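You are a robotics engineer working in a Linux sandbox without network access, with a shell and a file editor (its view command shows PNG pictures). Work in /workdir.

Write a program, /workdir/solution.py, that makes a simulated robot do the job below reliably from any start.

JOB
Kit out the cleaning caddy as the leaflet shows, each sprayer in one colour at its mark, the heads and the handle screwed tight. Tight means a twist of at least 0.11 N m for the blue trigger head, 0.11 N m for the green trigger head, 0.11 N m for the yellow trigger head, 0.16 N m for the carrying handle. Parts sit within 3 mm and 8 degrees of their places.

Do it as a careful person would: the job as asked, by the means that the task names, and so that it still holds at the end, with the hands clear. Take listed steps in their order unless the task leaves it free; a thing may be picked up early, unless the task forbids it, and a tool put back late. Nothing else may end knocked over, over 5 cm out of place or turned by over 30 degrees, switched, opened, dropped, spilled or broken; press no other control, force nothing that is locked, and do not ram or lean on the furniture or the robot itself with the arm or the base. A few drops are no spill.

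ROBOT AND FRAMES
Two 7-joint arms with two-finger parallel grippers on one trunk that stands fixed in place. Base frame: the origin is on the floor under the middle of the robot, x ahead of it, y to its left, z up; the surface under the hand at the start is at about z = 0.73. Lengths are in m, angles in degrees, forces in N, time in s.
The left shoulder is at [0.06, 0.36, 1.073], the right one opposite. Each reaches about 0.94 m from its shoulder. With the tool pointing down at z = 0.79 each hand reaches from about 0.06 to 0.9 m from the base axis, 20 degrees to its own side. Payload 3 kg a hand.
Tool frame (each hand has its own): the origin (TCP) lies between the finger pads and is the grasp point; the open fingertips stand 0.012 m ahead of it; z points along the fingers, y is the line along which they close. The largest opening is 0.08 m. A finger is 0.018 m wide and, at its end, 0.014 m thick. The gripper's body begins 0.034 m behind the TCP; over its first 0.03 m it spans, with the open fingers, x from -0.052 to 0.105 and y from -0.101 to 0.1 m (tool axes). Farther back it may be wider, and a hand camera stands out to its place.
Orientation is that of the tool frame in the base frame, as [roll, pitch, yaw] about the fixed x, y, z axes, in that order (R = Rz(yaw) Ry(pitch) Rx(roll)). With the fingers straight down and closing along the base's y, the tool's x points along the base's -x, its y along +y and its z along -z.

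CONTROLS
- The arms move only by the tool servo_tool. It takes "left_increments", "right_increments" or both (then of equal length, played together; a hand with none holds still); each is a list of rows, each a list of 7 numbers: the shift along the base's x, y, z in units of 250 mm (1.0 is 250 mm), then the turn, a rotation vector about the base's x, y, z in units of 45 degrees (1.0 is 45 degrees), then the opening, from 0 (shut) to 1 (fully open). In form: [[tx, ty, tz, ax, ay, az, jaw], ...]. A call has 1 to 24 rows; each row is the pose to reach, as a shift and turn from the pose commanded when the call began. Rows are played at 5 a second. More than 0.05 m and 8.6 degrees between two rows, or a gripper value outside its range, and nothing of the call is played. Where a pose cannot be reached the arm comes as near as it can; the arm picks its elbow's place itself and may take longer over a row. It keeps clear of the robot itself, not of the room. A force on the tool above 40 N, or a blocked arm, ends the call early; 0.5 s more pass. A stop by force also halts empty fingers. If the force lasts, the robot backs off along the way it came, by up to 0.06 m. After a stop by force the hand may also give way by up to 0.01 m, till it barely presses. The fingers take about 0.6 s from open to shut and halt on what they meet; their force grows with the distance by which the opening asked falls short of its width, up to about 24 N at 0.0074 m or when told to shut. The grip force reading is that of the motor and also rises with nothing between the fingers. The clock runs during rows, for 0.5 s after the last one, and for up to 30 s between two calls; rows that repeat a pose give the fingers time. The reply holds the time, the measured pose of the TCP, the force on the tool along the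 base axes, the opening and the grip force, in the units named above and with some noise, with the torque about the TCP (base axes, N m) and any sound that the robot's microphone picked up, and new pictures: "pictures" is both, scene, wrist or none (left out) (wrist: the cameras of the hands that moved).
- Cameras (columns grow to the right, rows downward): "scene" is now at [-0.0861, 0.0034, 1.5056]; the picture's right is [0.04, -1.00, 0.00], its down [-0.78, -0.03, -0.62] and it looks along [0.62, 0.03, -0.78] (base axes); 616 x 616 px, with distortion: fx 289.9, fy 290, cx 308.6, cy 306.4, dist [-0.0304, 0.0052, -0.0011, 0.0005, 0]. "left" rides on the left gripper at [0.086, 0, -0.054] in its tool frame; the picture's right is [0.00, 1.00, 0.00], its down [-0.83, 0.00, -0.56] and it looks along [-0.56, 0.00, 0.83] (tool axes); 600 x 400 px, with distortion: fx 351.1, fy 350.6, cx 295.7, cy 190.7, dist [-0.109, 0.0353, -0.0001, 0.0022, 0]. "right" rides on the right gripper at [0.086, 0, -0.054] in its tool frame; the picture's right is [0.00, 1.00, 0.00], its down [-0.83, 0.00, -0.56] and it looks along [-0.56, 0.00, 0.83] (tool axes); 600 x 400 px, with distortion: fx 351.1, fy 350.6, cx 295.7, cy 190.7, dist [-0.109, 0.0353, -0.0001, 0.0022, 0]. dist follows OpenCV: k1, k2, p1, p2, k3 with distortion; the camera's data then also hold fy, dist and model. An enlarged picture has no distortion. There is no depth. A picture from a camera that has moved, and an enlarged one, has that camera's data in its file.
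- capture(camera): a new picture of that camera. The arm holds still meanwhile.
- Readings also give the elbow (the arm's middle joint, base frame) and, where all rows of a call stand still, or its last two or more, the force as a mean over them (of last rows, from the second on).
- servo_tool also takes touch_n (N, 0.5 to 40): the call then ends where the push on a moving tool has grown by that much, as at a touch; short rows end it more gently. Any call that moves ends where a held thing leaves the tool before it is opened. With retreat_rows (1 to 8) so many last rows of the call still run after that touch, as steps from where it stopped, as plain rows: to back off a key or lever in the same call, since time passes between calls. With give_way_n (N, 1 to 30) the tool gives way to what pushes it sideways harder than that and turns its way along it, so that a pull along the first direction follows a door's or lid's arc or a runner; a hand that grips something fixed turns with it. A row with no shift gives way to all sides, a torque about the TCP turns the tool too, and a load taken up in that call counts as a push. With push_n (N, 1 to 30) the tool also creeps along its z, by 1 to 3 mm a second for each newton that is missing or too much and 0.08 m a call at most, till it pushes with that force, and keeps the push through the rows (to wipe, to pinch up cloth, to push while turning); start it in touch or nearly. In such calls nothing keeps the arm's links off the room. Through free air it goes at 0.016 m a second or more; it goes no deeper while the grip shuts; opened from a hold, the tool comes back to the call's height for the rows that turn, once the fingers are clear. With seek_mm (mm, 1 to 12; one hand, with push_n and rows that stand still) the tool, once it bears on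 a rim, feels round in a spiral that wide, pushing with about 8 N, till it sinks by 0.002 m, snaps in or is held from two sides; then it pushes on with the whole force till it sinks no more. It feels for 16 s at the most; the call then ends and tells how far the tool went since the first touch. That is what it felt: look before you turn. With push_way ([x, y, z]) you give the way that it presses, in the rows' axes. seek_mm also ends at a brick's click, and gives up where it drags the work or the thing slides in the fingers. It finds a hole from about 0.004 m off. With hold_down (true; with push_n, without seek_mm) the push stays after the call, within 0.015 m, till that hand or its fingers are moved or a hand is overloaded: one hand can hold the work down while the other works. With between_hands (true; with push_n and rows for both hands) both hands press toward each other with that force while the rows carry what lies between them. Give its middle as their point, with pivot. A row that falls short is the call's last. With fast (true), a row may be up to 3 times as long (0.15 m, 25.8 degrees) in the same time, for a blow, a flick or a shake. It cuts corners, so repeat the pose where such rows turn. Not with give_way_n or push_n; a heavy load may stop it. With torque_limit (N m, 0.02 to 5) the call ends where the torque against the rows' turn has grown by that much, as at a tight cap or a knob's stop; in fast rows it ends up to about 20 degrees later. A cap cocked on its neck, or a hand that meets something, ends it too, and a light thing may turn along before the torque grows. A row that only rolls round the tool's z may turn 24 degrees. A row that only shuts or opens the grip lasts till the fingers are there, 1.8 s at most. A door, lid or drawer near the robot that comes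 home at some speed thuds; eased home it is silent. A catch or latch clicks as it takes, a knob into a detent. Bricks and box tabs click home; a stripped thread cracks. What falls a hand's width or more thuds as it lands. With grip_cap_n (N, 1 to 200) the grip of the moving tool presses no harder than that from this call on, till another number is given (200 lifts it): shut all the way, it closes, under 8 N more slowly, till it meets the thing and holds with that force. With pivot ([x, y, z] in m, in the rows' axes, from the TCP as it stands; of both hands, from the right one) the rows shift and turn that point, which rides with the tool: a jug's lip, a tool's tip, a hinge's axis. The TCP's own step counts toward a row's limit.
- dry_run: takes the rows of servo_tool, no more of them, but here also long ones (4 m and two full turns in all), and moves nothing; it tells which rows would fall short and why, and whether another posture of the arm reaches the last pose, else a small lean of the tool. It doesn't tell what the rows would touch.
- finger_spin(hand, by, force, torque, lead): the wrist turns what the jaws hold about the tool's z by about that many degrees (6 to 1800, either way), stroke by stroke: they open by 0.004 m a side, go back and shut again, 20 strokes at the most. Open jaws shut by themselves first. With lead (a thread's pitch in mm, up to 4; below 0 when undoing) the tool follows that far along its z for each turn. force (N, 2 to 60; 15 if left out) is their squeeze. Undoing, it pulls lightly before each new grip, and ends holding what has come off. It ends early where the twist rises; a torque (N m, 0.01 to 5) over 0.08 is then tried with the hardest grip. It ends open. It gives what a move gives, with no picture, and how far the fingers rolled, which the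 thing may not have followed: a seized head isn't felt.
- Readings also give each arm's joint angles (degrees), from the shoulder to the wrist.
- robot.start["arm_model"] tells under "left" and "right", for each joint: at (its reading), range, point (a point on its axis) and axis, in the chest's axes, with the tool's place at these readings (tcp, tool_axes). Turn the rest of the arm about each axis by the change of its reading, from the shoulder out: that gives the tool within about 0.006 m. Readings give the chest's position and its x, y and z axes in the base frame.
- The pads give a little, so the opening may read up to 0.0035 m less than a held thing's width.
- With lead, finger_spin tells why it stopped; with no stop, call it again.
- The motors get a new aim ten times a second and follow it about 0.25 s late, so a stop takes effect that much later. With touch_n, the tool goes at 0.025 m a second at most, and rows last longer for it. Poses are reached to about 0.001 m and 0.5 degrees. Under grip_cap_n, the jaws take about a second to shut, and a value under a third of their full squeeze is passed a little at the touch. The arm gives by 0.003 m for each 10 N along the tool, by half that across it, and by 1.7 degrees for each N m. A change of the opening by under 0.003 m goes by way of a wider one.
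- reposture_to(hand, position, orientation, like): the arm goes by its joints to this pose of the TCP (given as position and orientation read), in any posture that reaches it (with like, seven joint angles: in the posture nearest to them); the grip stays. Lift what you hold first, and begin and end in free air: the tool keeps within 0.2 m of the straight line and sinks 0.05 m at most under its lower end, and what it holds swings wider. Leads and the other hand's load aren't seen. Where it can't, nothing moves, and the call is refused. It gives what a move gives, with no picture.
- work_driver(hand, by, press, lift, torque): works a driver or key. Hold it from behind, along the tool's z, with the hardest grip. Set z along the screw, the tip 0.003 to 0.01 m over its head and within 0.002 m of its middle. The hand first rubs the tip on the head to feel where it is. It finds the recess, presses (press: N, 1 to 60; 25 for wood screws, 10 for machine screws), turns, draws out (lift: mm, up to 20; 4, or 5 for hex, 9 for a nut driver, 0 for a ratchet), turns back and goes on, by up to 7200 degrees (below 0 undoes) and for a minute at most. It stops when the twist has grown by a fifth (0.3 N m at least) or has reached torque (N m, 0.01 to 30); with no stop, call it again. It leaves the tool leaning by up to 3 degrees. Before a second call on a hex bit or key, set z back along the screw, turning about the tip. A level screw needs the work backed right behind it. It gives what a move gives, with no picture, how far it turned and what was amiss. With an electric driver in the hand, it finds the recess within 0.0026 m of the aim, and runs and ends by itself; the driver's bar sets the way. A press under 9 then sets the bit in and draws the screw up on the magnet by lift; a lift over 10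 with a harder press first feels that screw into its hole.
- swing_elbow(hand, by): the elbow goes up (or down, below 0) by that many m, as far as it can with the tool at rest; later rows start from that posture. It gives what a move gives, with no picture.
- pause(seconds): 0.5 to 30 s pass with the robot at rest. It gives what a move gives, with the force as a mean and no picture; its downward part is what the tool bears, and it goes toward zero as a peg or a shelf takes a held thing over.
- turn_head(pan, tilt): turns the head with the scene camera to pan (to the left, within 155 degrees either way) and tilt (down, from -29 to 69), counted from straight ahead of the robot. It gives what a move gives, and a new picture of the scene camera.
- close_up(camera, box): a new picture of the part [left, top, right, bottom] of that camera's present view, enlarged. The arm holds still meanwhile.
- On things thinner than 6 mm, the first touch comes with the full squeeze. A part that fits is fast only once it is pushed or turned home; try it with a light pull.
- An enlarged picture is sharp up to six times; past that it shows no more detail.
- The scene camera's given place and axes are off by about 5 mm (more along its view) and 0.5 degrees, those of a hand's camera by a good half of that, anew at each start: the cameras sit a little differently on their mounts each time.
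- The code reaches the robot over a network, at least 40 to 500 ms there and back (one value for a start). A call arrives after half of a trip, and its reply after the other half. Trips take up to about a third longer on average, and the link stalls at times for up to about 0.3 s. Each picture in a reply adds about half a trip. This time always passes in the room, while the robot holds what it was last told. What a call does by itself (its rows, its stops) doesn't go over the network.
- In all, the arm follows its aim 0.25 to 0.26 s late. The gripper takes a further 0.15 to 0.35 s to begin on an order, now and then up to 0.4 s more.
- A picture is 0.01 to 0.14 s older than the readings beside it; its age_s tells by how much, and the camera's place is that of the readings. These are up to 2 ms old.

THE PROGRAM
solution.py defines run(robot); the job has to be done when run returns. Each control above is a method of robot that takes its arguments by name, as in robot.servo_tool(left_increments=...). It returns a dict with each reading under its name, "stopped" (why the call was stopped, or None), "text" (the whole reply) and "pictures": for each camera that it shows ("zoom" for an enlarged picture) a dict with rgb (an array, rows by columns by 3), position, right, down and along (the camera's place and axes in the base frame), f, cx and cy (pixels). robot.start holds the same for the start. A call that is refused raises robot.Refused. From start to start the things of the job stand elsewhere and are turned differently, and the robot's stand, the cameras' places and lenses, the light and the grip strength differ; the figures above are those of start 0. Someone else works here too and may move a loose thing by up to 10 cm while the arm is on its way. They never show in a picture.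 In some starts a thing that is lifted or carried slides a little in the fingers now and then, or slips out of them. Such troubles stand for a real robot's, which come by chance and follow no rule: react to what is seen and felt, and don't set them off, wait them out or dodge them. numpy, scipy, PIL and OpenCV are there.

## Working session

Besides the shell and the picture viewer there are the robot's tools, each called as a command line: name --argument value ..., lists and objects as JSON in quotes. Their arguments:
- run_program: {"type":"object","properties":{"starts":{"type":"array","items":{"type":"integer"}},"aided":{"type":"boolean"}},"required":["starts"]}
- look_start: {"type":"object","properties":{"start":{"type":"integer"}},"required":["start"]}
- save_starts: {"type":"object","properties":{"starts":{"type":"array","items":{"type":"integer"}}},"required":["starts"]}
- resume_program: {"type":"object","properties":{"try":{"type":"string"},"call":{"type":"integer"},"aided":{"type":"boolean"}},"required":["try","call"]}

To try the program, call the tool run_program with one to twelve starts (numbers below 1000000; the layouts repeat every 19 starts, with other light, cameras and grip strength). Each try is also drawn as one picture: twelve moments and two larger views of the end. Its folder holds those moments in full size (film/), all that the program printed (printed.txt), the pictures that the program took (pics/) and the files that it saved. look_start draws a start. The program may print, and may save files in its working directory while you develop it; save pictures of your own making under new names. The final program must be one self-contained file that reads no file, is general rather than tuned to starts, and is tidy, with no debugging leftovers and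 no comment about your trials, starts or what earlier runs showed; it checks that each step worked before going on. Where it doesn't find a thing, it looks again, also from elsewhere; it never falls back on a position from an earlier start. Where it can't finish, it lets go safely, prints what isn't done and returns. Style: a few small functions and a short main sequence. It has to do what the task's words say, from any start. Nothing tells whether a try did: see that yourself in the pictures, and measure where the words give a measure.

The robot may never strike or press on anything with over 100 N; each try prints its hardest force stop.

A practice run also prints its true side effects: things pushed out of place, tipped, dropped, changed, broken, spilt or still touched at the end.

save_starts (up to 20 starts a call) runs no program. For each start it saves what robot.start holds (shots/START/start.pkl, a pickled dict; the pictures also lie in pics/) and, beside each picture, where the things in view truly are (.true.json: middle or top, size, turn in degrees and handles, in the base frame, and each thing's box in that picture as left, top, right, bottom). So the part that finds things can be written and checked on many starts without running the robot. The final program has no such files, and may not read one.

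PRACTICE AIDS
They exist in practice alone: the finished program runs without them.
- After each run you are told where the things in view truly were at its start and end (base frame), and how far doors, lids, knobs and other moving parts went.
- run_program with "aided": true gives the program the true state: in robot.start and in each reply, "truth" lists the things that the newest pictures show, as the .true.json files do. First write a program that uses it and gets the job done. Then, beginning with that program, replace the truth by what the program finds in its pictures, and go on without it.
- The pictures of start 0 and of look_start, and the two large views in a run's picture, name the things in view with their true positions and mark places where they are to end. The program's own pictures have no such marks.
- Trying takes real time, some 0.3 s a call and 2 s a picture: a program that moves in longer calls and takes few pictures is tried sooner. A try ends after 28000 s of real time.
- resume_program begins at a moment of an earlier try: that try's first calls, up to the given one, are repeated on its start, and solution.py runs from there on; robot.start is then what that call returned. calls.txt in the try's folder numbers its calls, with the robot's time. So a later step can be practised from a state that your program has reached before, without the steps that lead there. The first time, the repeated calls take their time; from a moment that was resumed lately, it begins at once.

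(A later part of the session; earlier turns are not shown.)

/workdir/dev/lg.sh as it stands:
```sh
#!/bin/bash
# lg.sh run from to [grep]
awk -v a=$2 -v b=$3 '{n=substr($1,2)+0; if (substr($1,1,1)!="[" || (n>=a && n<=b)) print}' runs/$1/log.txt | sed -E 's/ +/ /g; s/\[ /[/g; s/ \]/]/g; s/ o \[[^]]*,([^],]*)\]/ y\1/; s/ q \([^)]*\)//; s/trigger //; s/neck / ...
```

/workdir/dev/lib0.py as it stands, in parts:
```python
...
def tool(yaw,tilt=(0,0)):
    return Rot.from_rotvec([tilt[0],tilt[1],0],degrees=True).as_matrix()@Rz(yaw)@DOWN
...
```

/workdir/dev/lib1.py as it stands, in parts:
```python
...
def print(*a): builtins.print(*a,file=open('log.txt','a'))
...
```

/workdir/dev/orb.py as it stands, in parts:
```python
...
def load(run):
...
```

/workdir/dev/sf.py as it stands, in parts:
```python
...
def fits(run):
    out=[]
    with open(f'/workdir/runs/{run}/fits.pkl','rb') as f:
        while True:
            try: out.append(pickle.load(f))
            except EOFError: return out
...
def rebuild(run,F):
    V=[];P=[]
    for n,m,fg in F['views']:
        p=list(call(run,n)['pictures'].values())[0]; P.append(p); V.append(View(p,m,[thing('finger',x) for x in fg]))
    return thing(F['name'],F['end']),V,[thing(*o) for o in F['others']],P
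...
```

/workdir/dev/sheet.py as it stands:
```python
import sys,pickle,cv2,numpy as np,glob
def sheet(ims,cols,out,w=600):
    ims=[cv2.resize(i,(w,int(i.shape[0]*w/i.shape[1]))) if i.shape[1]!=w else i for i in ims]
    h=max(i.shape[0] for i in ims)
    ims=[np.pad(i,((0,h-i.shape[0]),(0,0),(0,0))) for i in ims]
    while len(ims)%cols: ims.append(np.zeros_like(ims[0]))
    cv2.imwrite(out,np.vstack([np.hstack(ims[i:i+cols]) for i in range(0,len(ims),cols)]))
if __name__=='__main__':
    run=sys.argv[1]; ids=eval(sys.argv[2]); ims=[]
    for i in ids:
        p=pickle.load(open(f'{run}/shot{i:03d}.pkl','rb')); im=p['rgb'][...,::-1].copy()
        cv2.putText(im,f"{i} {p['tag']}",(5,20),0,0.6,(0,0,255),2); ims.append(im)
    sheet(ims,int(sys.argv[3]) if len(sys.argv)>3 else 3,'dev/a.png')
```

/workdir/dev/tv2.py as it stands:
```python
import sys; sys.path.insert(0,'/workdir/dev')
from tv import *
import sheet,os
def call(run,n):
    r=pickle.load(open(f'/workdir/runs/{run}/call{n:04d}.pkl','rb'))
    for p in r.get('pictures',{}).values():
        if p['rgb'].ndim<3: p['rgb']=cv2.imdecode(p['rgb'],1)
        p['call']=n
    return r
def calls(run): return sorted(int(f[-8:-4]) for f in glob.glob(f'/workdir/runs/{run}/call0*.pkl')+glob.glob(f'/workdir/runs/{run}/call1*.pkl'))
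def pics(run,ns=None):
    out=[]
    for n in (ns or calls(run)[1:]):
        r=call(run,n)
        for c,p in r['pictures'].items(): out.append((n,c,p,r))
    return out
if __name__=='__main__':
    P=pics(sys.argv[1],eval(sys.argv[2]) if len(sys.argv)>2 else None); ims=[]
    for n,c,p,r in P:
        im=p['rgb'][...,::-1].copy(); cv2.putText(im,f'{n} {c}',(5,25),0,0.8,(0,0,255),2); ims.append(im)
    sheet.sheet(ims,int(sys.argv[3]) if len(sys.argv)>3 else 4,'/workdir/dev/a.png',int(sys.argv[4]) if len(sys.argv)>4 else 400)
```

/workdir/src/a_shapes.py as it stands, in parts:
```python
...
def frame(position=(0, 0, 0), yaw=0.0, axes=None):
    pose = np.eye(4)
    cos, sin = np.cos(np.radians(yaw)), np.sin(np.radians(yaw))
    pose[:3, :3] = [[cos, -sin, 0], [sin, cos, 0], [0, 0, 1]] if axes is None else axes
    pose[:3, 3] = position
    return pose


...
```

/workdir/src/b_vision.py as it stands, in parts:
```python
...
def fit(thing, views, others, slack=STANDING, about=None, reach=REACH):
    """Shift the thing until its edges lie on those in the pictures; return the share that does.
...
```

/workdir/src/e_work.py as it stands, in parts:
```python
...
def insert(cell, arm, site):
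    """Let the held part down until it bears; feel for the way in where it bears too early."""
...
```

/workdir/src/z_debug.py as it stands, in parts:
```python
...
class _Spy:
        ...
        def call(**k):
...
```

View /workdir/dev/a.png

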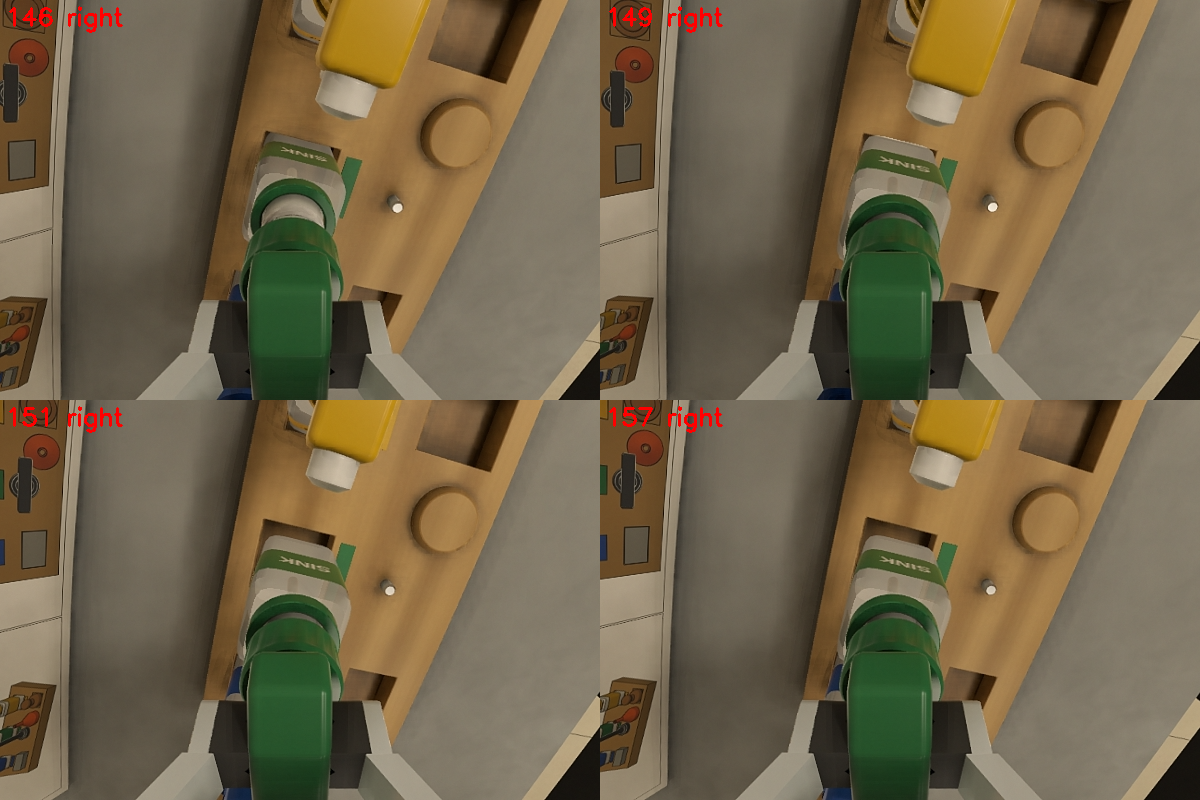

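```bash
cd /workdir; cat dev/tv.py | head -40; cat > dev/t_inhand.py <<'E'
import sys; sys.path.insert(0,'/workdir/dev')
from sf import *
np.set_printoptions(precision=1,suppress=True,linewidth=200)
def rel(a,b,tool):
    # change of foot (mm, in yaw frame of the tool) and lean (deg)
    d=(b[:3,3]-a[:3,3])*1000; y=tool[:3,1]; x=np.cross(y,[0,0,1]); 
    r=Rotation.from_matrix(b[:3,:3]@a[:3,:3].T).as_rotvec(degrees=True)
    return np.array([d@x,d@y,d[2],r@y])
def tool_of(r):
    side='left' if 'left_increments' in r['args'][1] or r['args'][1].get('camera')=='left' else 'right'
    return frame(r[side+'_position'],axes=Rotation.from_euler('xyz',r[side+'_orientation'],degrees=True).as_matrix())
for run in sys.argv[1:]:
    FF=fits(run); last={}
    for F in FF:
        if F['about'] is None: last[F['name']]=F; continue
        P=last.pop(F['name'],None)
        if P is None: continue
        t,V,O,_=rebuild(run,P); tool=tool_of(call(run,P['views'][0][0])); a=t.pose
        q0=fit(t,V,O,F['slack'],tool); bias=rel(a,t.pose,tool)
        raw=rel(F['start'],F['end'],F['about'])
        print(run[4:],F['n'],f"{F['name'][:14]:14s} q {q0:.2f} {F['q']:.2f} raw",raw,'bias',bias,'diff',raw-bias)
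E
python dev/t_inhand.py 019_start2 019_start14 019_start15 019_start16 019_start18 018_start1 | sort -k4,4 -s | awk '{print}' | cut -c1-140
```

```text
import sys,pickle,glob,time
sys.path.insert(0,'/workdir/dev')
import numpy as np
np.set_printoptions(precision=2,suppress=True,linewidth=170)
def load(run,i): return pickle.load(open(f'/workdir/runs/{run}/shot{i:03d}.pkl','rb'))
def src(*names):
    return ''.join(open(f'/workdir/src/{n}.py').read() for n in names)
def truth_pose(t,g):
    p=np.array([*t['centre'][:2],t['foot_top_z'][0]])
    if 'head' in t['name']: p[:2]+=0.0085*np.array([np.cos(np.radians(t['yaw'])),np.sin(np.radians(t['yaw']))])
    return g['frame'](p,t['yaw'])
def shape_for(name,g,cache={}):
    if name not in cache:
        c=name.replace('-',' ').split()[0]
        for k in ('bottle','ring','head'):
            if k in name: cache[name]=g[k+'_shape'](c)
        for k in ('caddy','tube','funnel','brush','pumice','handle','rack','leaflet'):
            if k in name and name not in cache: cache[name]=g[k+'_shape']()
    return cache[name]
def true_things(start,g):
    T=json.load(open(f'/workdir/shots/{start}/pics/000_scene.true.json'))['things']; out=[]
    for t in T:
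        if 'leaflet' in t['name'] or 'rack' in t['name'] or 'handle' in t['name']: continue
        x=g['Thing'](t['name'],shape_for(t['name'],g)); x.pose=truth_pose(t,g); out.append(x)
    return out
import json,cv2
def draw(p,view,things,g,s=2,flip=False):
    im=cv2.resize(p['rgb'][...,::-1],None,fx=s,fy=s,interpolation=cv2.INTER_CUBIC)
    for t in things:
        if t.place is None: continue
        pts,_=g['outline'](view,t,[o for o in things if o is not t and o.place is not None])
        for u in view.pixels(pts): cv2.circle(im,tuple(((u+0.5)*s-0.5).round().astype(int)),0 if s<3 else 1,(255,0,255),-1)
    return im
start2 217 rack           q 0.92 0.88 raw [ 0.3 -0.2  0.2 -0.1] bias [ 0.2 -0.   0.1 -0.1] diff [ 0.1 -0.2  0.1 -0. ]
start2 209 brush          q 0.90 0.87 raw [-0.2  0.2  0.3 -0.3] bias [-0.   0.1  0.4 -0.7] diff [-0.2  0.1 -0.1  0.4]
start18 214 brush          q 0.92 0.90 raw [ 0.2  0.  -0.5  0.2] bias [ 0.3  0.  -0.4  0.1] diff [-0.1  0.  -0.1  0.1]
start1 218 brush          q 0.87 0.83 raw [-0.7  0.3  0.7 -0. ] bias [-0.3 -0.   0.1  0.3] diff [-0.4  0.3  0.6 -0.3]
start2 173 handle         q 0.92 0.86 raw [-0.  -0.   1.1 -0.2] bias [-0.1 -0.1  0.7 -0.2] diff [ 0.1  0.   0.4 -0. ]
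start2 228 pumice         q 0.79 0.97 raw [-0.4  0.2  0.1  0.3] bias [-0.   0.1 -0.4  0.7] diff [-0.3  0.1  0.5 -0.5]
start2 235 funnel         q 0.99 0.99 raw [ 0.6  0.1 -0.5  0.4] bias [ 0.2 -0.  -0.4  0.4] diff [ 0.4  0.1 -0.1  0. ]
start18 180 handle         q 0.95 0.87 raw [-0.4  0.7  0.6 -0.3] bias [ 0.   0.   0.8 -0.3] diff [-0.4  0.7 -0.2 -0. ]
start18 222 pumice         q 0.88 1.00 raw [ 0.3 -0.1 -0.2 -0.2] bias [ 0.5 -0.  -0.5 -0.1] diff [-0.2 -0.1  0.3 -0.1]
start18 233 pumice         q 0.95 0.89 raw [ 0.1 -0.2 -1.  -0. ] bias [ 0.7  0.3 -1.9 -1.7] diff [-0.6 -0.4  0.9  1.7]
start18 241 pumice         q 0.97 0.93 raw [-0.6 -0.2 -1.3  0.6] bias [ 0.1  0.1 -2.2 -0.8] diff [-0.7 -0.4  0.9  1.4]
start18 249 pumice         q 0.99 0.74 raw [ 0.1 -0.1  0.3  0.4] bias [-0.3  0.4 -1.6  0.2] diff [ 0.4 -0.5  1.9  0.2]
start18 257 pumice         q 0.99 0.85 raw [-0.7 -0.2 -1.   0.9] bias [ 0.2 -0.1 -2.4 -1. ] diff [-0.9 -0.1  1.4  1.9]
start18 265 pumice         q 1.00 0.85 raw [ 0.2 -0.1  0.1  0.1] bias [-0.3 -0.2 -1.9  0.2] diff [ 0.6  0.1  2.  -0.2]
start18 273 pumice         q 0.99 0.90 raw [ 0.7 -0.2 -0.6  0.3] bias [ 0.1 -0.1 -2.2 -0.7] diff [ 0.6 -0.1  1.6  1. ]
start18 281 pumice         q 1.00 0.88 raw [-0.1 -0.3 -1.7  0.2] bias [ 0.4 -0.1 -2.3 -1.3] diff [-0.5 -0.2  0.6  1.5]
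start1 187 handle         q 0.87 0.85 raw [-0.4  0.6  1.7 -0.2] bias [-0.2 -0.1  0.8 -0.1] diff [-0.1  0.8  0.9 -0.1]
start2 22 blue bottle    q 0.96 0.96 raw [ 0.4 -0.4 -0.2  0.1] bias [ 0.  0.  0. -0.] diff [ 0.4 -0.5 -0.2  0.1]
start2 30 green bottle   q 0.92 0.94 raw [ 0.1 -0.  -0.3  0.1] bias [ 0.  0. -0.  0.] diff [ 0.1 -0.1 -0.2  0.1]
start2 42 yellow bottle  q 0.94 0.97 raw [ 0.1 -0.1 -0.1  0. ] bias [ 0.2  0.1  0.  -0.2] diff [-0.1 -0.3 -0.2  0.2]
start14 24 blue bottle    q 0.97 0.99 raw [-0.4  0.2  0.   0.1] bias [-0.  0. -0.  0.] diff [-0.4  0.2  0.   0. ]
start14 32 green bottle   q 0.91 0.96 raw [ 0.1 -0.1  0.7 -0.3] bias [-0.2 -0.1  0.2  0. ] diff [ 0.2 -0.   0.4 -0.3]
start14 40 yellow bottle  q 0.91 0.96 raw [-0.2 -0.2  0.   0. ] bias [-0.1 -0.   0.3 -0.1] diff [-0.1 -0.1 -0.3  0.2]
start15 22 blue bottle    q 0.90 0.94 raw [-0.1  0.5  0.6 -0.2] bias [-0.1 -0.1  0.3 -0.2] diff [-0.   0.6  0.2  0. ]
start15 30 green bottle   q 0.89 0.96 raw [-0.2  0.2  0.5 -0.2] bias [-0.2  0.   0.2  0. ] diff [-0.   0.2  0.3 -0.2]
start15 37 yellow bottle  q 0.91 0.92 raw [-0.   0.5  0.1 -0.1] bias [-0.2 -0.1  0.5 -0.2] diff [ 0.2  0.5 -0.4  0.1]
start16 22 blue bottle    q 0.84 0.94 raw [-0.5  0.2  0.5  0. ] bias [-0.4 -0.1  0.8 -0.1] diff [-0.2  0.2 -0.2  0.1]
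start16 29 green bottle   q 0.84 0.98 raw [-0.2  0.2  0.6 -0. ] bias [-0.3 -0.   0.6 -0.1] diff [ 0.1  0.2 -0.   0. ]
start16 37 yellow bottle  q 0.90 0.94 raw [ 0.2  0.2  0.2 -0.3] bias [ 0.1 -0.1  0.1 -0.1] diff [ 0.1  0.3  0.1 -0.2]
start18 23 blue bottle    q 0.94 0.94 raw [ 0.1 -0.4 -0.3  0. ] bias [ 0.1 -0.  -0.2  0. ] diff [-0.1 -0.4 -0.1  0. ]
start18 31 green bottle   q 0.95 0.96 raw [ 0.1 -0.4 -0.2  0. ] bias [ 0. -0. -0.  0.] diff [ 0.1 -0.3 -0.2  0. ]
start18 39 yellow bottle  q 0.95 0.95 raw [-0.1 -0.5 -0.1 -0. ] bias [ 0.2 -0.  -0.2 -0. ] diff [-0.3 -0.5  0.1  0. ]
start1 22 blue bottle    q 0.89 0.94 raw [-0.5 -0.9  0.3  0.2] bias [-0.  -0.1  0.2 -0.1] diff [-0.5 -0.8  0.1  0.3]
start1 30 green bottle   q 0.85 0.92 raw [-0.3 -0.3  0.1 -0.2] bias [-0.1 -0.2  0.2 -0.1] diff [-0.2 -0.1 -0.1 -0.1]
start1 37 yellow bottle  q 0.92 0.91 raw [-0.2 -0.4  0.2  0. ] bias [ 0.2  0.1 -0.1 -0.1] diff [-0.5 -0.5  0.4  0.1]
start2 50 blue neck ring q 0.83 0.80 raw [ 0.8 -0.1  0.2 -2.4] bias [ 0.4  0.   0.3 -2.4] diff [ 0.4 -0.1 -0.1 -0. ]
start2 57 yellow neck ri q 0.90 0.80 raw [ 1.1 -0.  -0.3 -2.8] bias [ 0.4 -0.   0.4 -2.6] diff [ 0.7 -0.  -0.7 -0.2]
start2 64 green neck rin q 0.95 0.93 raw [ 0.8 -0.2  0.  -2.3] bias [ 0.5  0.  -0.6 -2.2] diff [ 0.2 -0.2  0.6 -0.1]
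start14 48 blue neck ring q 0.81 0.78 raw [-0.3 -0.3  0.3 -2.6] bias [-0.2 -0.   0.8 -2.2] diff [-0.1 -0.3 -0.5 -0.5]
start14 55 yellow neck ri q 0.90 0.87 raw [ 0.5 -0.1  0.4 -2.3] bias [ 0.2 -0.   0.4 -2.2] diff [ 0.3 -0.1  0.  -0.1]
start14 62 green neck rin q 0.75 0.87 raw [-0.2 -0.3  1.  -2.5] bias [ 0.   0.  -0.   0.1] diff [-0.2 -0.3  1.  -2.6]
start15 44 blue neck ring q 0.83 0.77 raw [ 1.4  0.3 -0.3 -3. ] bias [ 0.2  0.   0.5 -2.2] diff [ 1.1  0.3 -0.8 -0.8]
start15 53 green neck rin q 0.81 0.83 raw [-0.1  0.6  0.5 -2.5] bias [-0.2  0.   0.8 -2.1] diff [ 0.1  0.6 -0.3 -0.4]
start15 63 yellow neck ri q 0.89 0.80 raw [ 2.   0.5 -4.8 -4.3] bias [ 0.3  0.   0.3 -2.1] diff [ 1.7  0.4 -5.2 -2.2]
start16 44 blue neck ring q 0.86 0.81 raw [ 0.3  0.5  0.5 -2.5] bias [-0.  -0.   0.7 -2.1] diff [ 0.3  0.5 -0.2 -0.4]
start16 51 green neck rin q 0.87 0.77 raw [ 0.4  0.5  0.4 -2.2] bias [ 0.2 -0.   0.5 -2.4] diff [ 0.1  0.5 -0.2  0.2]
start16 58 yellow neck ri q 0.88 0.82 raw [ 0.3  0.3  0.8 -2.4] bias [-0.2 -0.   0.7 -1.7] diff [ 0.5  0.3  0.1 -0.7]
start18 46 blue neck ring q 0.86 0.77 raw [ 0.8 -0.4  0.4 -2.3] bias [ 0.4 -0.   0.2 -2. ] diff [ 0.4 -0.4  0.1 -0.4]
start18 57 green neck rin q 0.85 0.80 raw [ 0.9  0.  -0.  -2.5] bias [ 1.   0.  -0.4 -2.3] diff [-0.   0.   0.4 -0.3]
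start18 64 yellow neck ri q 0.86 0.86 raw [ 0.9 -0.4 -0.  -2.9] bias [ 0.3 -0.   0.2 -1.8] diff [ 0.6 -0.4 -0.2 -1.1]
start1 44 green neck rin q 0.80 0.74 raw [ 0.8 -0.5  0.3 -2.5] bias [ 0.3 -0.   0.4 -2.3] diff [ 0.5 -0.4 -0.1 -0.2]
start1 52 yellow neck ri q 0.85 0.83 raw [ 1.4 -0.3 -0.7 -3.6] bias [ 0.7 -0.  -0.2 -3. ] diff [ 0.7 -0.3 -0.6 -0.7]
start1 60 blue neck ring q 0.95 0.98 raw [ 0.8 -0.7 -0.9 -2.7] bias [ 0.5 -0.  -0.4 -2.4] diff [ 0.4 -0.7 -0.5 -0.3]
start2 94 green trigger  q 0.95 0.94 raw [-0.5 -0.2  0.7 -0.4] bias [ 0.1 -0.   0.  -0.4] diff [-0.6 -0.2  0.6  0. ]
start2 120 blue trigger h q 0.93 0.96 raw [-0.7 -0.   1.3  0.4] bias [ 0.   0.   0.1 -0.3] diff [-0.7 -0.   1.2  0.7]
start2 147 yellow trigger q 0.94 0.91 raw [-1.1 -0.1  1.2 -0.6] bias [-0.1  0.   0.5 -0.4] diff [-1.1 -0.1  0.8 -0.2]
start14 91 blue trigger h q 0.95 0.97 raw [-1.3  0.3  1.5 -0.9] bias [-0.7  0.   1.2 -0.5] diff [-0.6  0.2  0.3 -0.3]
start14 121 yellow trigger q 0.99 0.94 raw [-0.6  0.1  0.9 -0.5] bias [-0.1  0.   0.4 -0.4] diff [-0.5  0.   0.5 -0. ]
start14 145 green trigger  q 0.97 0.93 raw [-1.   0.3  2.7 -0.5] bias [-0.2  0.   0.6 -0.2] diff [-0.8  0.3  2.1 -0.4]
start15 94 green trigger  q 0.95 0.92 raw [-0.9  0.6  2.1 -0.9] bias [-0.5  0.   0.9 -0.6] diff [-0.4  0.5  1.2 -0.3]
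start16 88 blue trigger h q 0.97 0.90 raw [-0.5  0.4  1.6 -0.2] bias [ 0.1 -0.   0.5 -0.5] diff [-0.6  0.4  1.1  0.3]
start18 95 yellow trigger q 0.99 0.96 raw [ 0.2  0.2  0.1 -0.7] bias [ 0.2  0.  -0.1 -0.7] diff [-0.1  0.1  0.2 -0.1]
start18 128 blue trigger h q 0.92 0.84 raw [-0.3 -0.4  0.   0.2] bias [ 0.3 -0.   0.4 -0.6] diff [-0.6 -0.4 -0.3  0.8]
start18 154 green trigger  q 0.86 0.96 raw [-0.4  0.1  0.8  0.4] bias [ 0.1 -0.  -0.2 -0.3] diff [-0.5  0.1  1.   0.7]
start1 89 blue trigger h q 0.95 0.80 raw [-0.3 -0.3  0.5 -0.1] bias [ 0.   0.   0.8 -0.5] diff [-0.3 -0.3 -0.3  0.4]
start1 114 yellow trigger q 0.95 0.87 raw [-0.1 -0.  -0.1 -0.6] bias [ 0.  -0.   0.1 -1. ] diff [-0.1  0.  -0.2  0.5]
start1 153 green trigger  q 0.91 0.34 raw [ 1.1  0.1 -2.7  0.3] bias [-0.4 -0.1  1.1 -0.4] diff [ 1.5  0.2 -3.8  0.7]
start1 165 green trigger  q 0.92 0.84 raw [-0.1 -0.3  0.4 -0.3] bias [ 0.1 -0.   0.  -0.1] diff [-0.2 -0.3  0.4 -0.2]
start2 71 dip tube of th q 1.00 0.83 raw [-0.  -0.4  0.5 -0.1] bias [-0.  0. -0. -0.] diff [-0.  -0.4  0.5 -0.1]
start2 78 dip tube of th q 0.98 0.89 raw [ 0.4 -0.1 -0.4  0.3] bias [-0.  0.  0. -0.] diff [ 0.4 -0.1 -0.5  0.3]
start2 85 dip tube of th q 0.99 0.96 raw [-0.   0.2 -0.1  0.1] bias [-0.  0.  0. -0.] diff [-0.   0.2 -0.1  0.1]
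start14 69 dip tube of th q 0.99 0.85 raw [-3.2 -1.2 -0.1  1.6] bias [ 0. -0.  0. -0.] diff [-3.2 -1.2 -0.1  1.6]
start14 76 dip tube of th q 1.00 0.95 raw [ 0.2 -1.1  0.2 -0.1] bias [-0. -0.  0. -0.] diff [ 0.2 -1.1  0.2 -0.1]
start14 83 dip tube of th q 0.97 0.92 raw [-0.6 -1.1 -0.   0.1] bias [ 0.3  0.  -0.  -0.1] diff [-0.9 -1.1 -0.   0.3]
start15 71 dip tube of th q 0.94 0.90 raw [-3.5  0.8 -0.   1.8] bias [-0.4  0.   0.1  0.2] diff [-3.   0.8 -0.1  1.6]
start15 78 dip tube of th q 0.93 0.96 raw [-0.5  1.   0.   0.6] bias [-0.4  0.   0.1  0.1] diff [-0.1  1.  -0.1  0.5]
start15 85 dip tube of th q 0.93 0.92 raw [ 0.4  0.5 -1.   0.4] bias [-0.2  0.   0.   0.1] diff [ 0.7  0.4 -1.1  0.3]
start16 66 dip tube of th q 0.97 0.86 raw [ 0.   1.   0.  -0.2] bias [-0.2  0.   0.   0.1] diff [ 0.2  1.  -0.  -0.2]
start16 73 dip tube of th q 0.96 0.92 raw [-1.6 -0.1 -0.   0.8] bias [-0.1 -0.   0.1  0. ] diff [-1.5 -0.1 -0.1  0.8]
start16 80 dip tube of th q 0.98 0.90 raw [-1.5 -0.7 -0.3  1.1] bias [ 0.   0.1  0.  -0. ] diff [-1.5 -0.8 -0.3  1.1]
start18 71 dip tube of th q 0.98 0.94 raw [-0.4 -0.  -0.3  0.2] bias [ 0. -0. -0.  0.] diff [-0.5  0.  -0.2  0.2]
start18 79 dip tube of th q 0.98 0.90 raw [-2.1 -0.5 -0.1  1.2] bias [ 0.1  0.   0.  -0. ] diff [-2.1 -0.5 -0.1  1.2]
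start18 86 dip tube of th q 0.96 0.95 raw [-0.3 -0.1  0.6  0.1] bias [-0.1  0.   0.   0. ] diff [-0.2 -0.1  0.6  0. ]
start1 68 dip tube of th q 0.94 0.90 raw [ 0.5 -0.9 -0.4  0.1] bias [-0. -0.  0. -0.] diff [ 0.5 -0.9 -0.5  0.1]
start1 75 dip tube of th q 0.96 0.84 raw [ 0.4 -0.1  0.4 -0.1] bias [-0. -0.  0.  0.] diff [ 0.4 -0.1  0.4 -0.1]
start1 82 dip tube of th q 0.96 0.84 raw [-0.5 -0.7  0.2  0.2] bias [-0.1  0.   0.   0. ] diff [-0.4 -0.7  0.1  0.2]
```

```bash
cd /workdir; W=200 dev/lg.sh 019_start2 35 41; echo; W=200 dev/lg.sh 019_start2 221 226;  echo; W=200 dev/lg.sh 019_start15 57 67; echo;  W=200 dev/lg.sh 019_start18 50 56
```

```text
[35 133] L 9 p [0.3611,0.0238,0.8599] y-174.9 F [0.2,0.4,-0.2] w 42.7 
[35 133] fit yellow bottle q0.92 d [0.9 -0.3 0.] 
[35 133] shows caddy 0.34
[35 133] shows brush 0.00
[36 136] L 11 t6 p [0.3622,0.0234,0.8196] y-174.4 F [0.6,-0.7,0.5] w 42.7 
[36 136] fit yellow bottle q0.95 d [0.4 0.3 0.] 
[37 138] L 2 p [0.3622,0.0234,0.8197] y-174.4 F [0.2,0.1,0.4] w 39.9 
[37 138] SETBACK the yellow bottle is not between the fingers
[38 140] L 5 p [0.3626,0.0237,0.8645] y-174.4 F [-0.3,-0.9,-0.4] w 53.5 
[38 140] ADVANCE
[38 140] plan yellow bottle left 0.23 (6.41 -39.45 0)
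[39 142] L 6 p [0.3631,0.0235,0.8598] y-174.4 F [0.2,0.0,-0.1] w 42.7 
[39 142] fit yellow bottle q0.92 d [-0.4 0.8 0.] 
[39 142] shows caddy 0.38
[39 142] shows brush 0.00
[40 145] L 11 t6 p [0.3633,0.024,0.8202] y-174.9 F [1.0,-0.2,1.0] w 42.7 
[40 145] fit yellow bottle q0.93 d [-0.1 -0.3 0.] 
[41 147] L 2 p [0.3634,0.0238,0.8204] y-174.8 F [-0.6,0.4,3.7] w 25.8 

[221 737] L 9 p [0.4813,0.5195,1.0979] y119.7 F [-0.2,0.5,-0.1] w 57.7 
[222 740] R 14 p [0.3853,-0.2568,0.8085] y-136.6 F [-0.4,-0.7,-0.1] w 75.4 
[222 740] fit pumice q0.72 d [-0.4 1.1 0.] 
[222 740] fit pumice q0.73 d [-0.1 0. 0.] 
[222 740] fit pumice q0.73 d [-0.1 0.2 0.] 
[222 740] shows funnel 0.07
[223 744] R 13 t6 p [0.3652,-0.2743,0.7689] y-136.6 F [0.3,-0.4,0.1] w 75.4 
[223 744] fit pumice q0.49 d [1.2 0.8 0.] 
[223 744] fit pumice q0.53 d [0.3 0.9 0.] 
[223 744] fit pumice q0.52 d [0.5 0.7 0.] 
[223 744] shows pumice 0.62
[223 744] search pumice 1 (0.66 0.64 0.63 0.60 0.58)
[223 744] fit pumice q0.68 d [0.2 0.2 0.] 
[223 744] fit pumice q0.62 d [1.4 -0.6 0.] 
[223 744] fit pumice q0.51 d [-0.4 1. 0.] 
[223 744] fit pumice q0.44 d [2. -1.7 0.] 
[223 744] fit pumice q0.43 d [-0.8 -0.3 0.] 
[223 744] fit pumice q0.61 d [0.1 -0. 0.] 
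[223 744] SETBACK the pumice has moved
[223 744] ADVANCE
[223 744] plan pumice right 6.59 (42.74 170.62 34)
[224 748] R 10 p [0.3915,-0.2519,0.8085] y-136.6 F [0.0,0.5,0.1] w 75.4 
[224 748] fit pumice q0.41 d [-1.2 -1.4 0.] 
[224 748] fit pumice q0.75 d [0.5 -0.2 0.] 
[224 748] fit pumice q0.72 d [0.4 -0.3 0.] 
[224 748] shows funnel 0.07
[225 752] R 14 t6 p [0.366,-0.2749,0.7681] y-136.2 F [-0.7,-1.4,-0.1] w 75.4 
[225 752] fit pumice q0.76 d [0.2 0.3 0.] 
[225 752] fit pumice q0.75 d [0. -0. 0.] 
[225 752] fit pumice q0.75 d [0.1 -0.2 0.] 
[226 754] R 2 p [0.366,-0.2748,0.7681] y-136.2 F [-0.1,-0.1,-0.2] w 59.6 

[57 181] R 13 p [0.4807,-0.5199,1.0981] y-119.8 F [-0.7,0.3,-0.2] w 51.1 
[58 185] L 16 p [0.6812,0.2397,0.7836] y132.1 F [0.3,-0.4,1.0] w 51.9 
[58 185] fit yellow ring q0.00 d [-2.3 -0.8 0.] 
[58 185] fit yellow ring q0.07 d [2.6 -4.3 0.] 
[58 185] fit yellow ring q0.10 d [-0.7 0.4 0.] 
[58 185] shows yellow ring -0.52
[58 185] search yellow ring 1 (0.79 0.06 0.05 0.00 0.00)
[58 185] fit yellow ring q0.99 d [0.1 0.3 0.] 
[58 185] fit yellow ring q0.71 d [0.1 -0.3 0.] 
[58 185] SETBACK the yellow ring has moved
[58 185] ADVANCE
[58 185] plan yellow ring left 1.89 (-72.53 -69.80 0)
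[59 189] L 13 p [0.6472,0.1957,0.7827] y107.9 F [0.6,-0.1,-0.9] w 51.9 
[59 189] fit yellow ring q0.17 d [-0.8 -3.6 0.] 
[59 189] fit yellow ring q0.45 d [-1.8 1.3 0.] 
[59 189] fit yellow ring q0.74 d [0.2 0.1 0.] 
[59 189] SETBACK the yellow ring has moved
[59 189] ADVANCE
[59 189] plan yellow ring left 2.54 (-72.33 -69.80 0)
[60 192] L 10 p [0.6321,0.1802,0.7832] y107.9 F [-0.7,-0.9,0.4] w 51.9 
[60 192] fit yellow ring q0.79 d [0.1 0.1 0.] 
[60 192] fit yellow ring q0.80 d [0.2 -0. 0.] 
[60 192] fit yellow ring q0.80 d [0.2 0. 0.] 
[60 192] shows rack 0.00
[61 195] L 11 t6 p [0.6331,0.1805,0.7432] y107.9 F [0.6,-0.6,0.4] w 51.9 
[61 195] fit yellow ring q0.75 d [0.1 -0.1 0.] 
[61 195] fit yellow ring q0.75 d [0. 0.5 0.] 
[61 195] fit yellow ring q0.75 d [-0.1 0.5 0.] 
[62 197] L 2 p [0.6332,0.1805,0.7433] y107.9 F [-0.2,0.6,0.2] w 36.4 
[63 201] L 18 p [0.3861,-0.0879,0.8911] y110.1 F [-0.5,-0.6,-0.6] w 36.1 
[63 201] fit yellow ring q0.80 d [1.1 -1.7 -4.8] 
[63 201] fit caddy q0.82 d [1.2 -0.3 0.] 
[63 201] fit yellow bottle q0.69 d [-0.3 -0.2 0.] 
[64 203] L 6 t5 p [0.387,-0.087,0.866] y110.5 F [0.2,0.8,0.6] w 36.1 
[64 203] fit yellow ring q0.79 d [-0.6 1.3 1.4] 
[64 203] fit yellow ring q0.77 d [-0.2 0.2 0.5] 
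[64 203] fit yellow ring q0.78 d [-0.1 0.3 0.5] 
[64 203] fit caddy q0.81 d [-0. -0.3 0.] 
[64 203] fit yellow bottle q0.71 d [0. -0.2 0.] 
[65 205] L 4 t5 p [0.387,-0.0887,0.8652] y110.5 F [0.7,-0.2,-0.1] w 36.1 
[65 205] fit yellow ring q0.80 d [-0.2 0.6 -0.3] 
[65 205] fit caddy q0.82 d [-0. 0.5 0.] 
[65 205] fit yellow bottle q0.72 d [0. -0.1 0.] 
[65 205] above yellow ring [0.78 0.43 0.24]
[66 208] L 9 t4 p [0.3868,-0.0894,0.8336] y110.5 F [0.8,0.2,3.3] w 36.1 
[66 208] touch yellow ring [0.4 -0.17 0.36]
[67 210] L 7 p [0.3858,-0.0898,0.8762] y110.5 F [0.7,-0.1,0.5] w 49.8 
[67 210] fit caddy q0.79 d [0.1 -0.1 0.] 
[67 210] fit caddy q0.80 d [0.2 0. 0.] 
[67 210] fit caddy q0.83 d [0.1 0.1 0.] 
[67 210] fit yellow ring q0.85 d [0.2 0.9 -0.4] 
[67 210] settled yellow ring 0.85 [0.23 0.85 -0.41] 1.22 -0.68
[67 210] fit yellow ring q0.75 d [0. 1.3 0.] 
[67 210] ADVANCE
[67 210] plan blue tube left 0.05 (-74.93 -69.71 0)

[50 155] L 14 p [0.4796,0.5196,1.1] y119.9 F [-0.2,1.2,-0.5] w 51.1 
[51 161] R 24 p [0.3058,0.2659,0.8147] y-120.1 F [0.1,-0.3,-0.3] w 52.1 
[52 162] R 2 p [0.3071,0.2661,0.786] y-120.1 F [0.5,0.2,-0.2] w 52.1 
[52 162] fit green ring q0.01 d [-0.3 -2.1 0.] 
[52 162] fit green ring q0.05 d [-0.5 -1.3 0.] 
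[52 162] fit green ring q0.08 d [1.1 2.1 0.] 
[52 162] shows green ring -0.52
[52 162] search green ring 1 (0.79 0.00 0.00 0.00 0.00)
[52 162] fit green ring q1.00 d [-0.1 -0. 0.] 
[52 162] fit green ring q0.84 d [0.1 0. 0.] 
[52 162] SETBACK the green ring has moved
[52 162] ADVANCE
[52 162] plan green ring right 1.53 (59.05 64.95 0)
[53 165] R 11 p [0.3477,0.2377,0.7833] y-120.9 F [-0.5,0.0,0.7] w 52.1 
[53 165] fit green ring q0.04 d [-0.2 -0.5 0.] 
[53 165] fit green ring q0.09 d [0.2 -0.6 0.] 
[53 165] fit green ring q0.10 d [1.6 0.4 0.] 
[53 165] shows green ring -0.80
[53 165] search green ring 1 (0.79 0.09 0.02 0.00 0.00)
[53 165] fit green ring q1.00 d [-0.1 -0.1 0.] 
[53 165] fit green ring q0.86 d [0.1 0. 0.] 
[53 165] SETBACK the green ring has moved
[53 165] ADVANCE
[53 165] plan green ring right 1.38 (39.78 34.95 0)
[54 169] R 12 p [0.3806,0.217,0.7827] y-140.2 F [-0.4,0.2,0.0] w 52.1 
[54 169] fit green ring q0.95 d [-0.3 0.3 0.] 
[54 169] shows rack 0.13
[54 169] shows yellow ring 0.00
[55 172] R 11 t6 p [0.382,0.218,0.7443] y-140.2 F [0.5,-0.6,-1.0] w 52.1 
[55 172] fit green ring q0.82 d [-0.1 -0.2 0.] 
[56 174] R 2 p [0.3821,0.2179,0.7444] y-140.2 F [-0.8,-0.8,0.2] w 36.7 
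```

```bash
cd /workdir; W=200 dev/lg.sh 019_start16 107 113; echo; W=200 dev/lg.sh 019_start17 27 33; python - <<'E'
import pickle
for run,n in (('019_start16',110),('019_start17',30)):
    r=pickle.load(open(f'runs/{run}/call{n:04d}.pkl','rb')); print(r['text'][-500:]); print(r['args'][1].keys())
E
ls runs/019_start16 | grep -v pkl; python dev/tv2.py 019_start16 "list(range(111,118))" 3 520
```

```text
[107 358] R 18 p [0.4026,-0.4565,0.8159] y-133.7 F [0.6,-1.1,-0.6] w 35.6 
[107 358] fit green head q0.96 d [-0.6 0.9 0.] 
[107 358] shows funnel 0.01
[107 358] shows pumice 0.72
[108 361] R 11 t6 p [0.4028,-0.4542,0.7737] y-134.6 F [0.3,0.4,0.3] w 35.6 
[108 361] fit green head q0.98 d [0.4 0. 0.] 
[109 363] R 2 p [0.4029,-0.4542,0.7738] y-134.5 F [0.4,-1.3,0.3] w 19.5 
[110 368] R 22 p [0.6052,-0.0882,0.9379] y-56.3 F [0.0,1.4,-1.5] w 0.0 20 (right hand): the held thing left the tool; the commanded pose 
[110 368] SETBACK stopped in row 20 (right hand): the held thing left the tool; the commanded pose is now the measured one
[111 370] R 6 p [0.6049,-0.0908,0.9835] y-56.6 F [0.8,0.4,0.7] w 14.4 
[112 372] R 7 p [0.6589,-0.2203,1.1022] y-100.3 F [-0.1,-0.2,-1.0] w 79.7 
[112 372] search green head 1 (0.00 0.00 0.00 0.00 0.00)
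[113 376] R 9 p [0.4822,-0.5214,1.1003] y-120.1 F [-0.7,0.2,0.2] w 79.7 

[27 91] L 13 p [0.6753,0.1747,0.8635] y-168.7 F [0.2,0.1,0.0] w 42.4 
[27 91] fit green bottle q0.89 d [-0.1 0.3 0.] 
[27 91] shows rack 0.31
[27 91] shows yellow bottle 0.32
[27 91] shows blue ring 0.00
[28 94] L 11 t6 p [0.6752,0.1743,0.8225] y-167.7 F [0.7,-0.4,-0.2] w 42.4 
[28 94] fit green bottle q0.81 d [0.5 0. 0.] 
[29 96] L 2 p [0.6752,0.1742,0.8226] y-167.7 F [0.7,0.6,-0.1] w 26.4 
[30 98] L 21 p [0.6597,0.1608,0.967] y-168.0 F [-1.2,-1.4,0.0] w 0.0 9 (left hand): the held thing left the tool; the commanded pose i 
[30 98] SETBACK stopped in row 9 (left hand): the held thing left the tool; the commanded pose is now the measured one
[31 100] L 5 p [0.6621,0.1621,1.012] y-168.0 F [-0.2,0.4,-0.2] w 13.9 
[32 104] L 14 p [0.6603,0.2187,1.1009] y99.8 F [-0.2,-0.1,0.0] w 80.1 
[32 104] search green bottle 1 (0.18 0.18 0.00 0.00 0.00)
[33 107] L 12 p [0.5959,0.2602,1.0916] y180.0 F [-0.1,-0.9,1.2] w 80.1 
[33 107] search green bottle 2 (0.08 0.04 0.00 0.00 0.00)
ft_torque: [-0.14, 0.05, -0.01]
right_opening: 0.0
right_grasp_force: 26.8
right_joint angles: [26.2, 19.2, 0.1, 113.3, 0.9, 47.9, -98.0]
right_elbow: [0.2252, -0.2788, 1.3422]
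right joints allow a turn about the tool's z of: [250.0, -120.0]
chest position: [0.0011, 0.0015, 1.073]
chest axes: [[1.0, 0.0002, -0.0011], [-0.0002, 1.0, -0.0015], [0.0011, 0.0015, 1.0]]
head pan, tilt: [-9.0, 48.0]
stopped in row 20 (right hand): the held thing left the tool; the commanded pose is now the measured one
dict_keys(['right_increments', 'pictures'])

right_ft_torque: [-0.08, -0.09, -0.02]
right_opening: 0.0799
right_grasp_force: 0.1
right_joint angles: [25.9, -24.7, -42.0, 132.8, -17.7, 67.3, -66.3]
right_elbow: [0.0165, -0.4426, 1.3879]
left joints allow a turn about the tool's z of: [240.0, -120.0]
chest position: [-0.0011, -0.0001, 1.0729]
chest axes: [[1.0, 0.0, 0.0009], [0.0, 1.0, 0.0], [-0.0009, 0.0, 1.0]]
head pan, tilt: [0.1, 54.1]
stopped in row 9 (left hand): the held thing left the tool; the commanded pose is now the measured one
dict_keys(['left_increments', 'pictures'])
calls.txt
film
film.png
log.txt
pics
printed.txt
solution.py
```

```bash
cd /workdir; python - <<'E'
import pickle,glob
import numpy as np
for n in (36,37,40,41):
    r=pickle.load(open(f'runs/019_start2/call{n:04d}.pkl','rb')); print(r['clock'],r['left_opening'],r['left_grasp_force'])
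# all closing calls: duration
import re
for run in glob.glob('runs/019_*'):
    out=[];prev=None
    for f in sorted(glob.glob(run+'/call0*.pkl'))[1:]:
        r=pickle.load(open(f,'rb')); k=r['args'][1]
        rows=k.get('left_increments') or k.get('right_increments')
        if rows and len(rows)==2 and rows[0][6]>0 and rows[1][6]==0: out.append(round(r['clock']-prev,1))
        prev=r['clock']
    print(run,out)
E
head -50 runs/019_start2/calls.txt | tail -16 | cut -c1-200
```

```text
136.0 0.0427 0.1
137.8 0.0399 24.0
144.9 0.0427 0.1
146.7 0.0258 24.1
35 132.8 s servo_tool
36 136.0 s servo_tool
37 137.8 s servo_tool
38 139.7 s servo_tool
39 141.7 s servo_tool
40 144.9 s servo_tool
41 146.7 s servo_tool
42 150.8 s servo_tool
43 153.6 s servo_tool
44 155.8 s servo_tool
45 160.1 s servo_tool
46 162.7 s servo_tool
47 167.6 s servo_tool
48 170.7 s servo_tool
49 173.1 s servo_tool
50 177.7 s servo_toolTraceback (most recent call last):
  File "<stdin>", line 13, in <module>
KeyError: 'clock'
```

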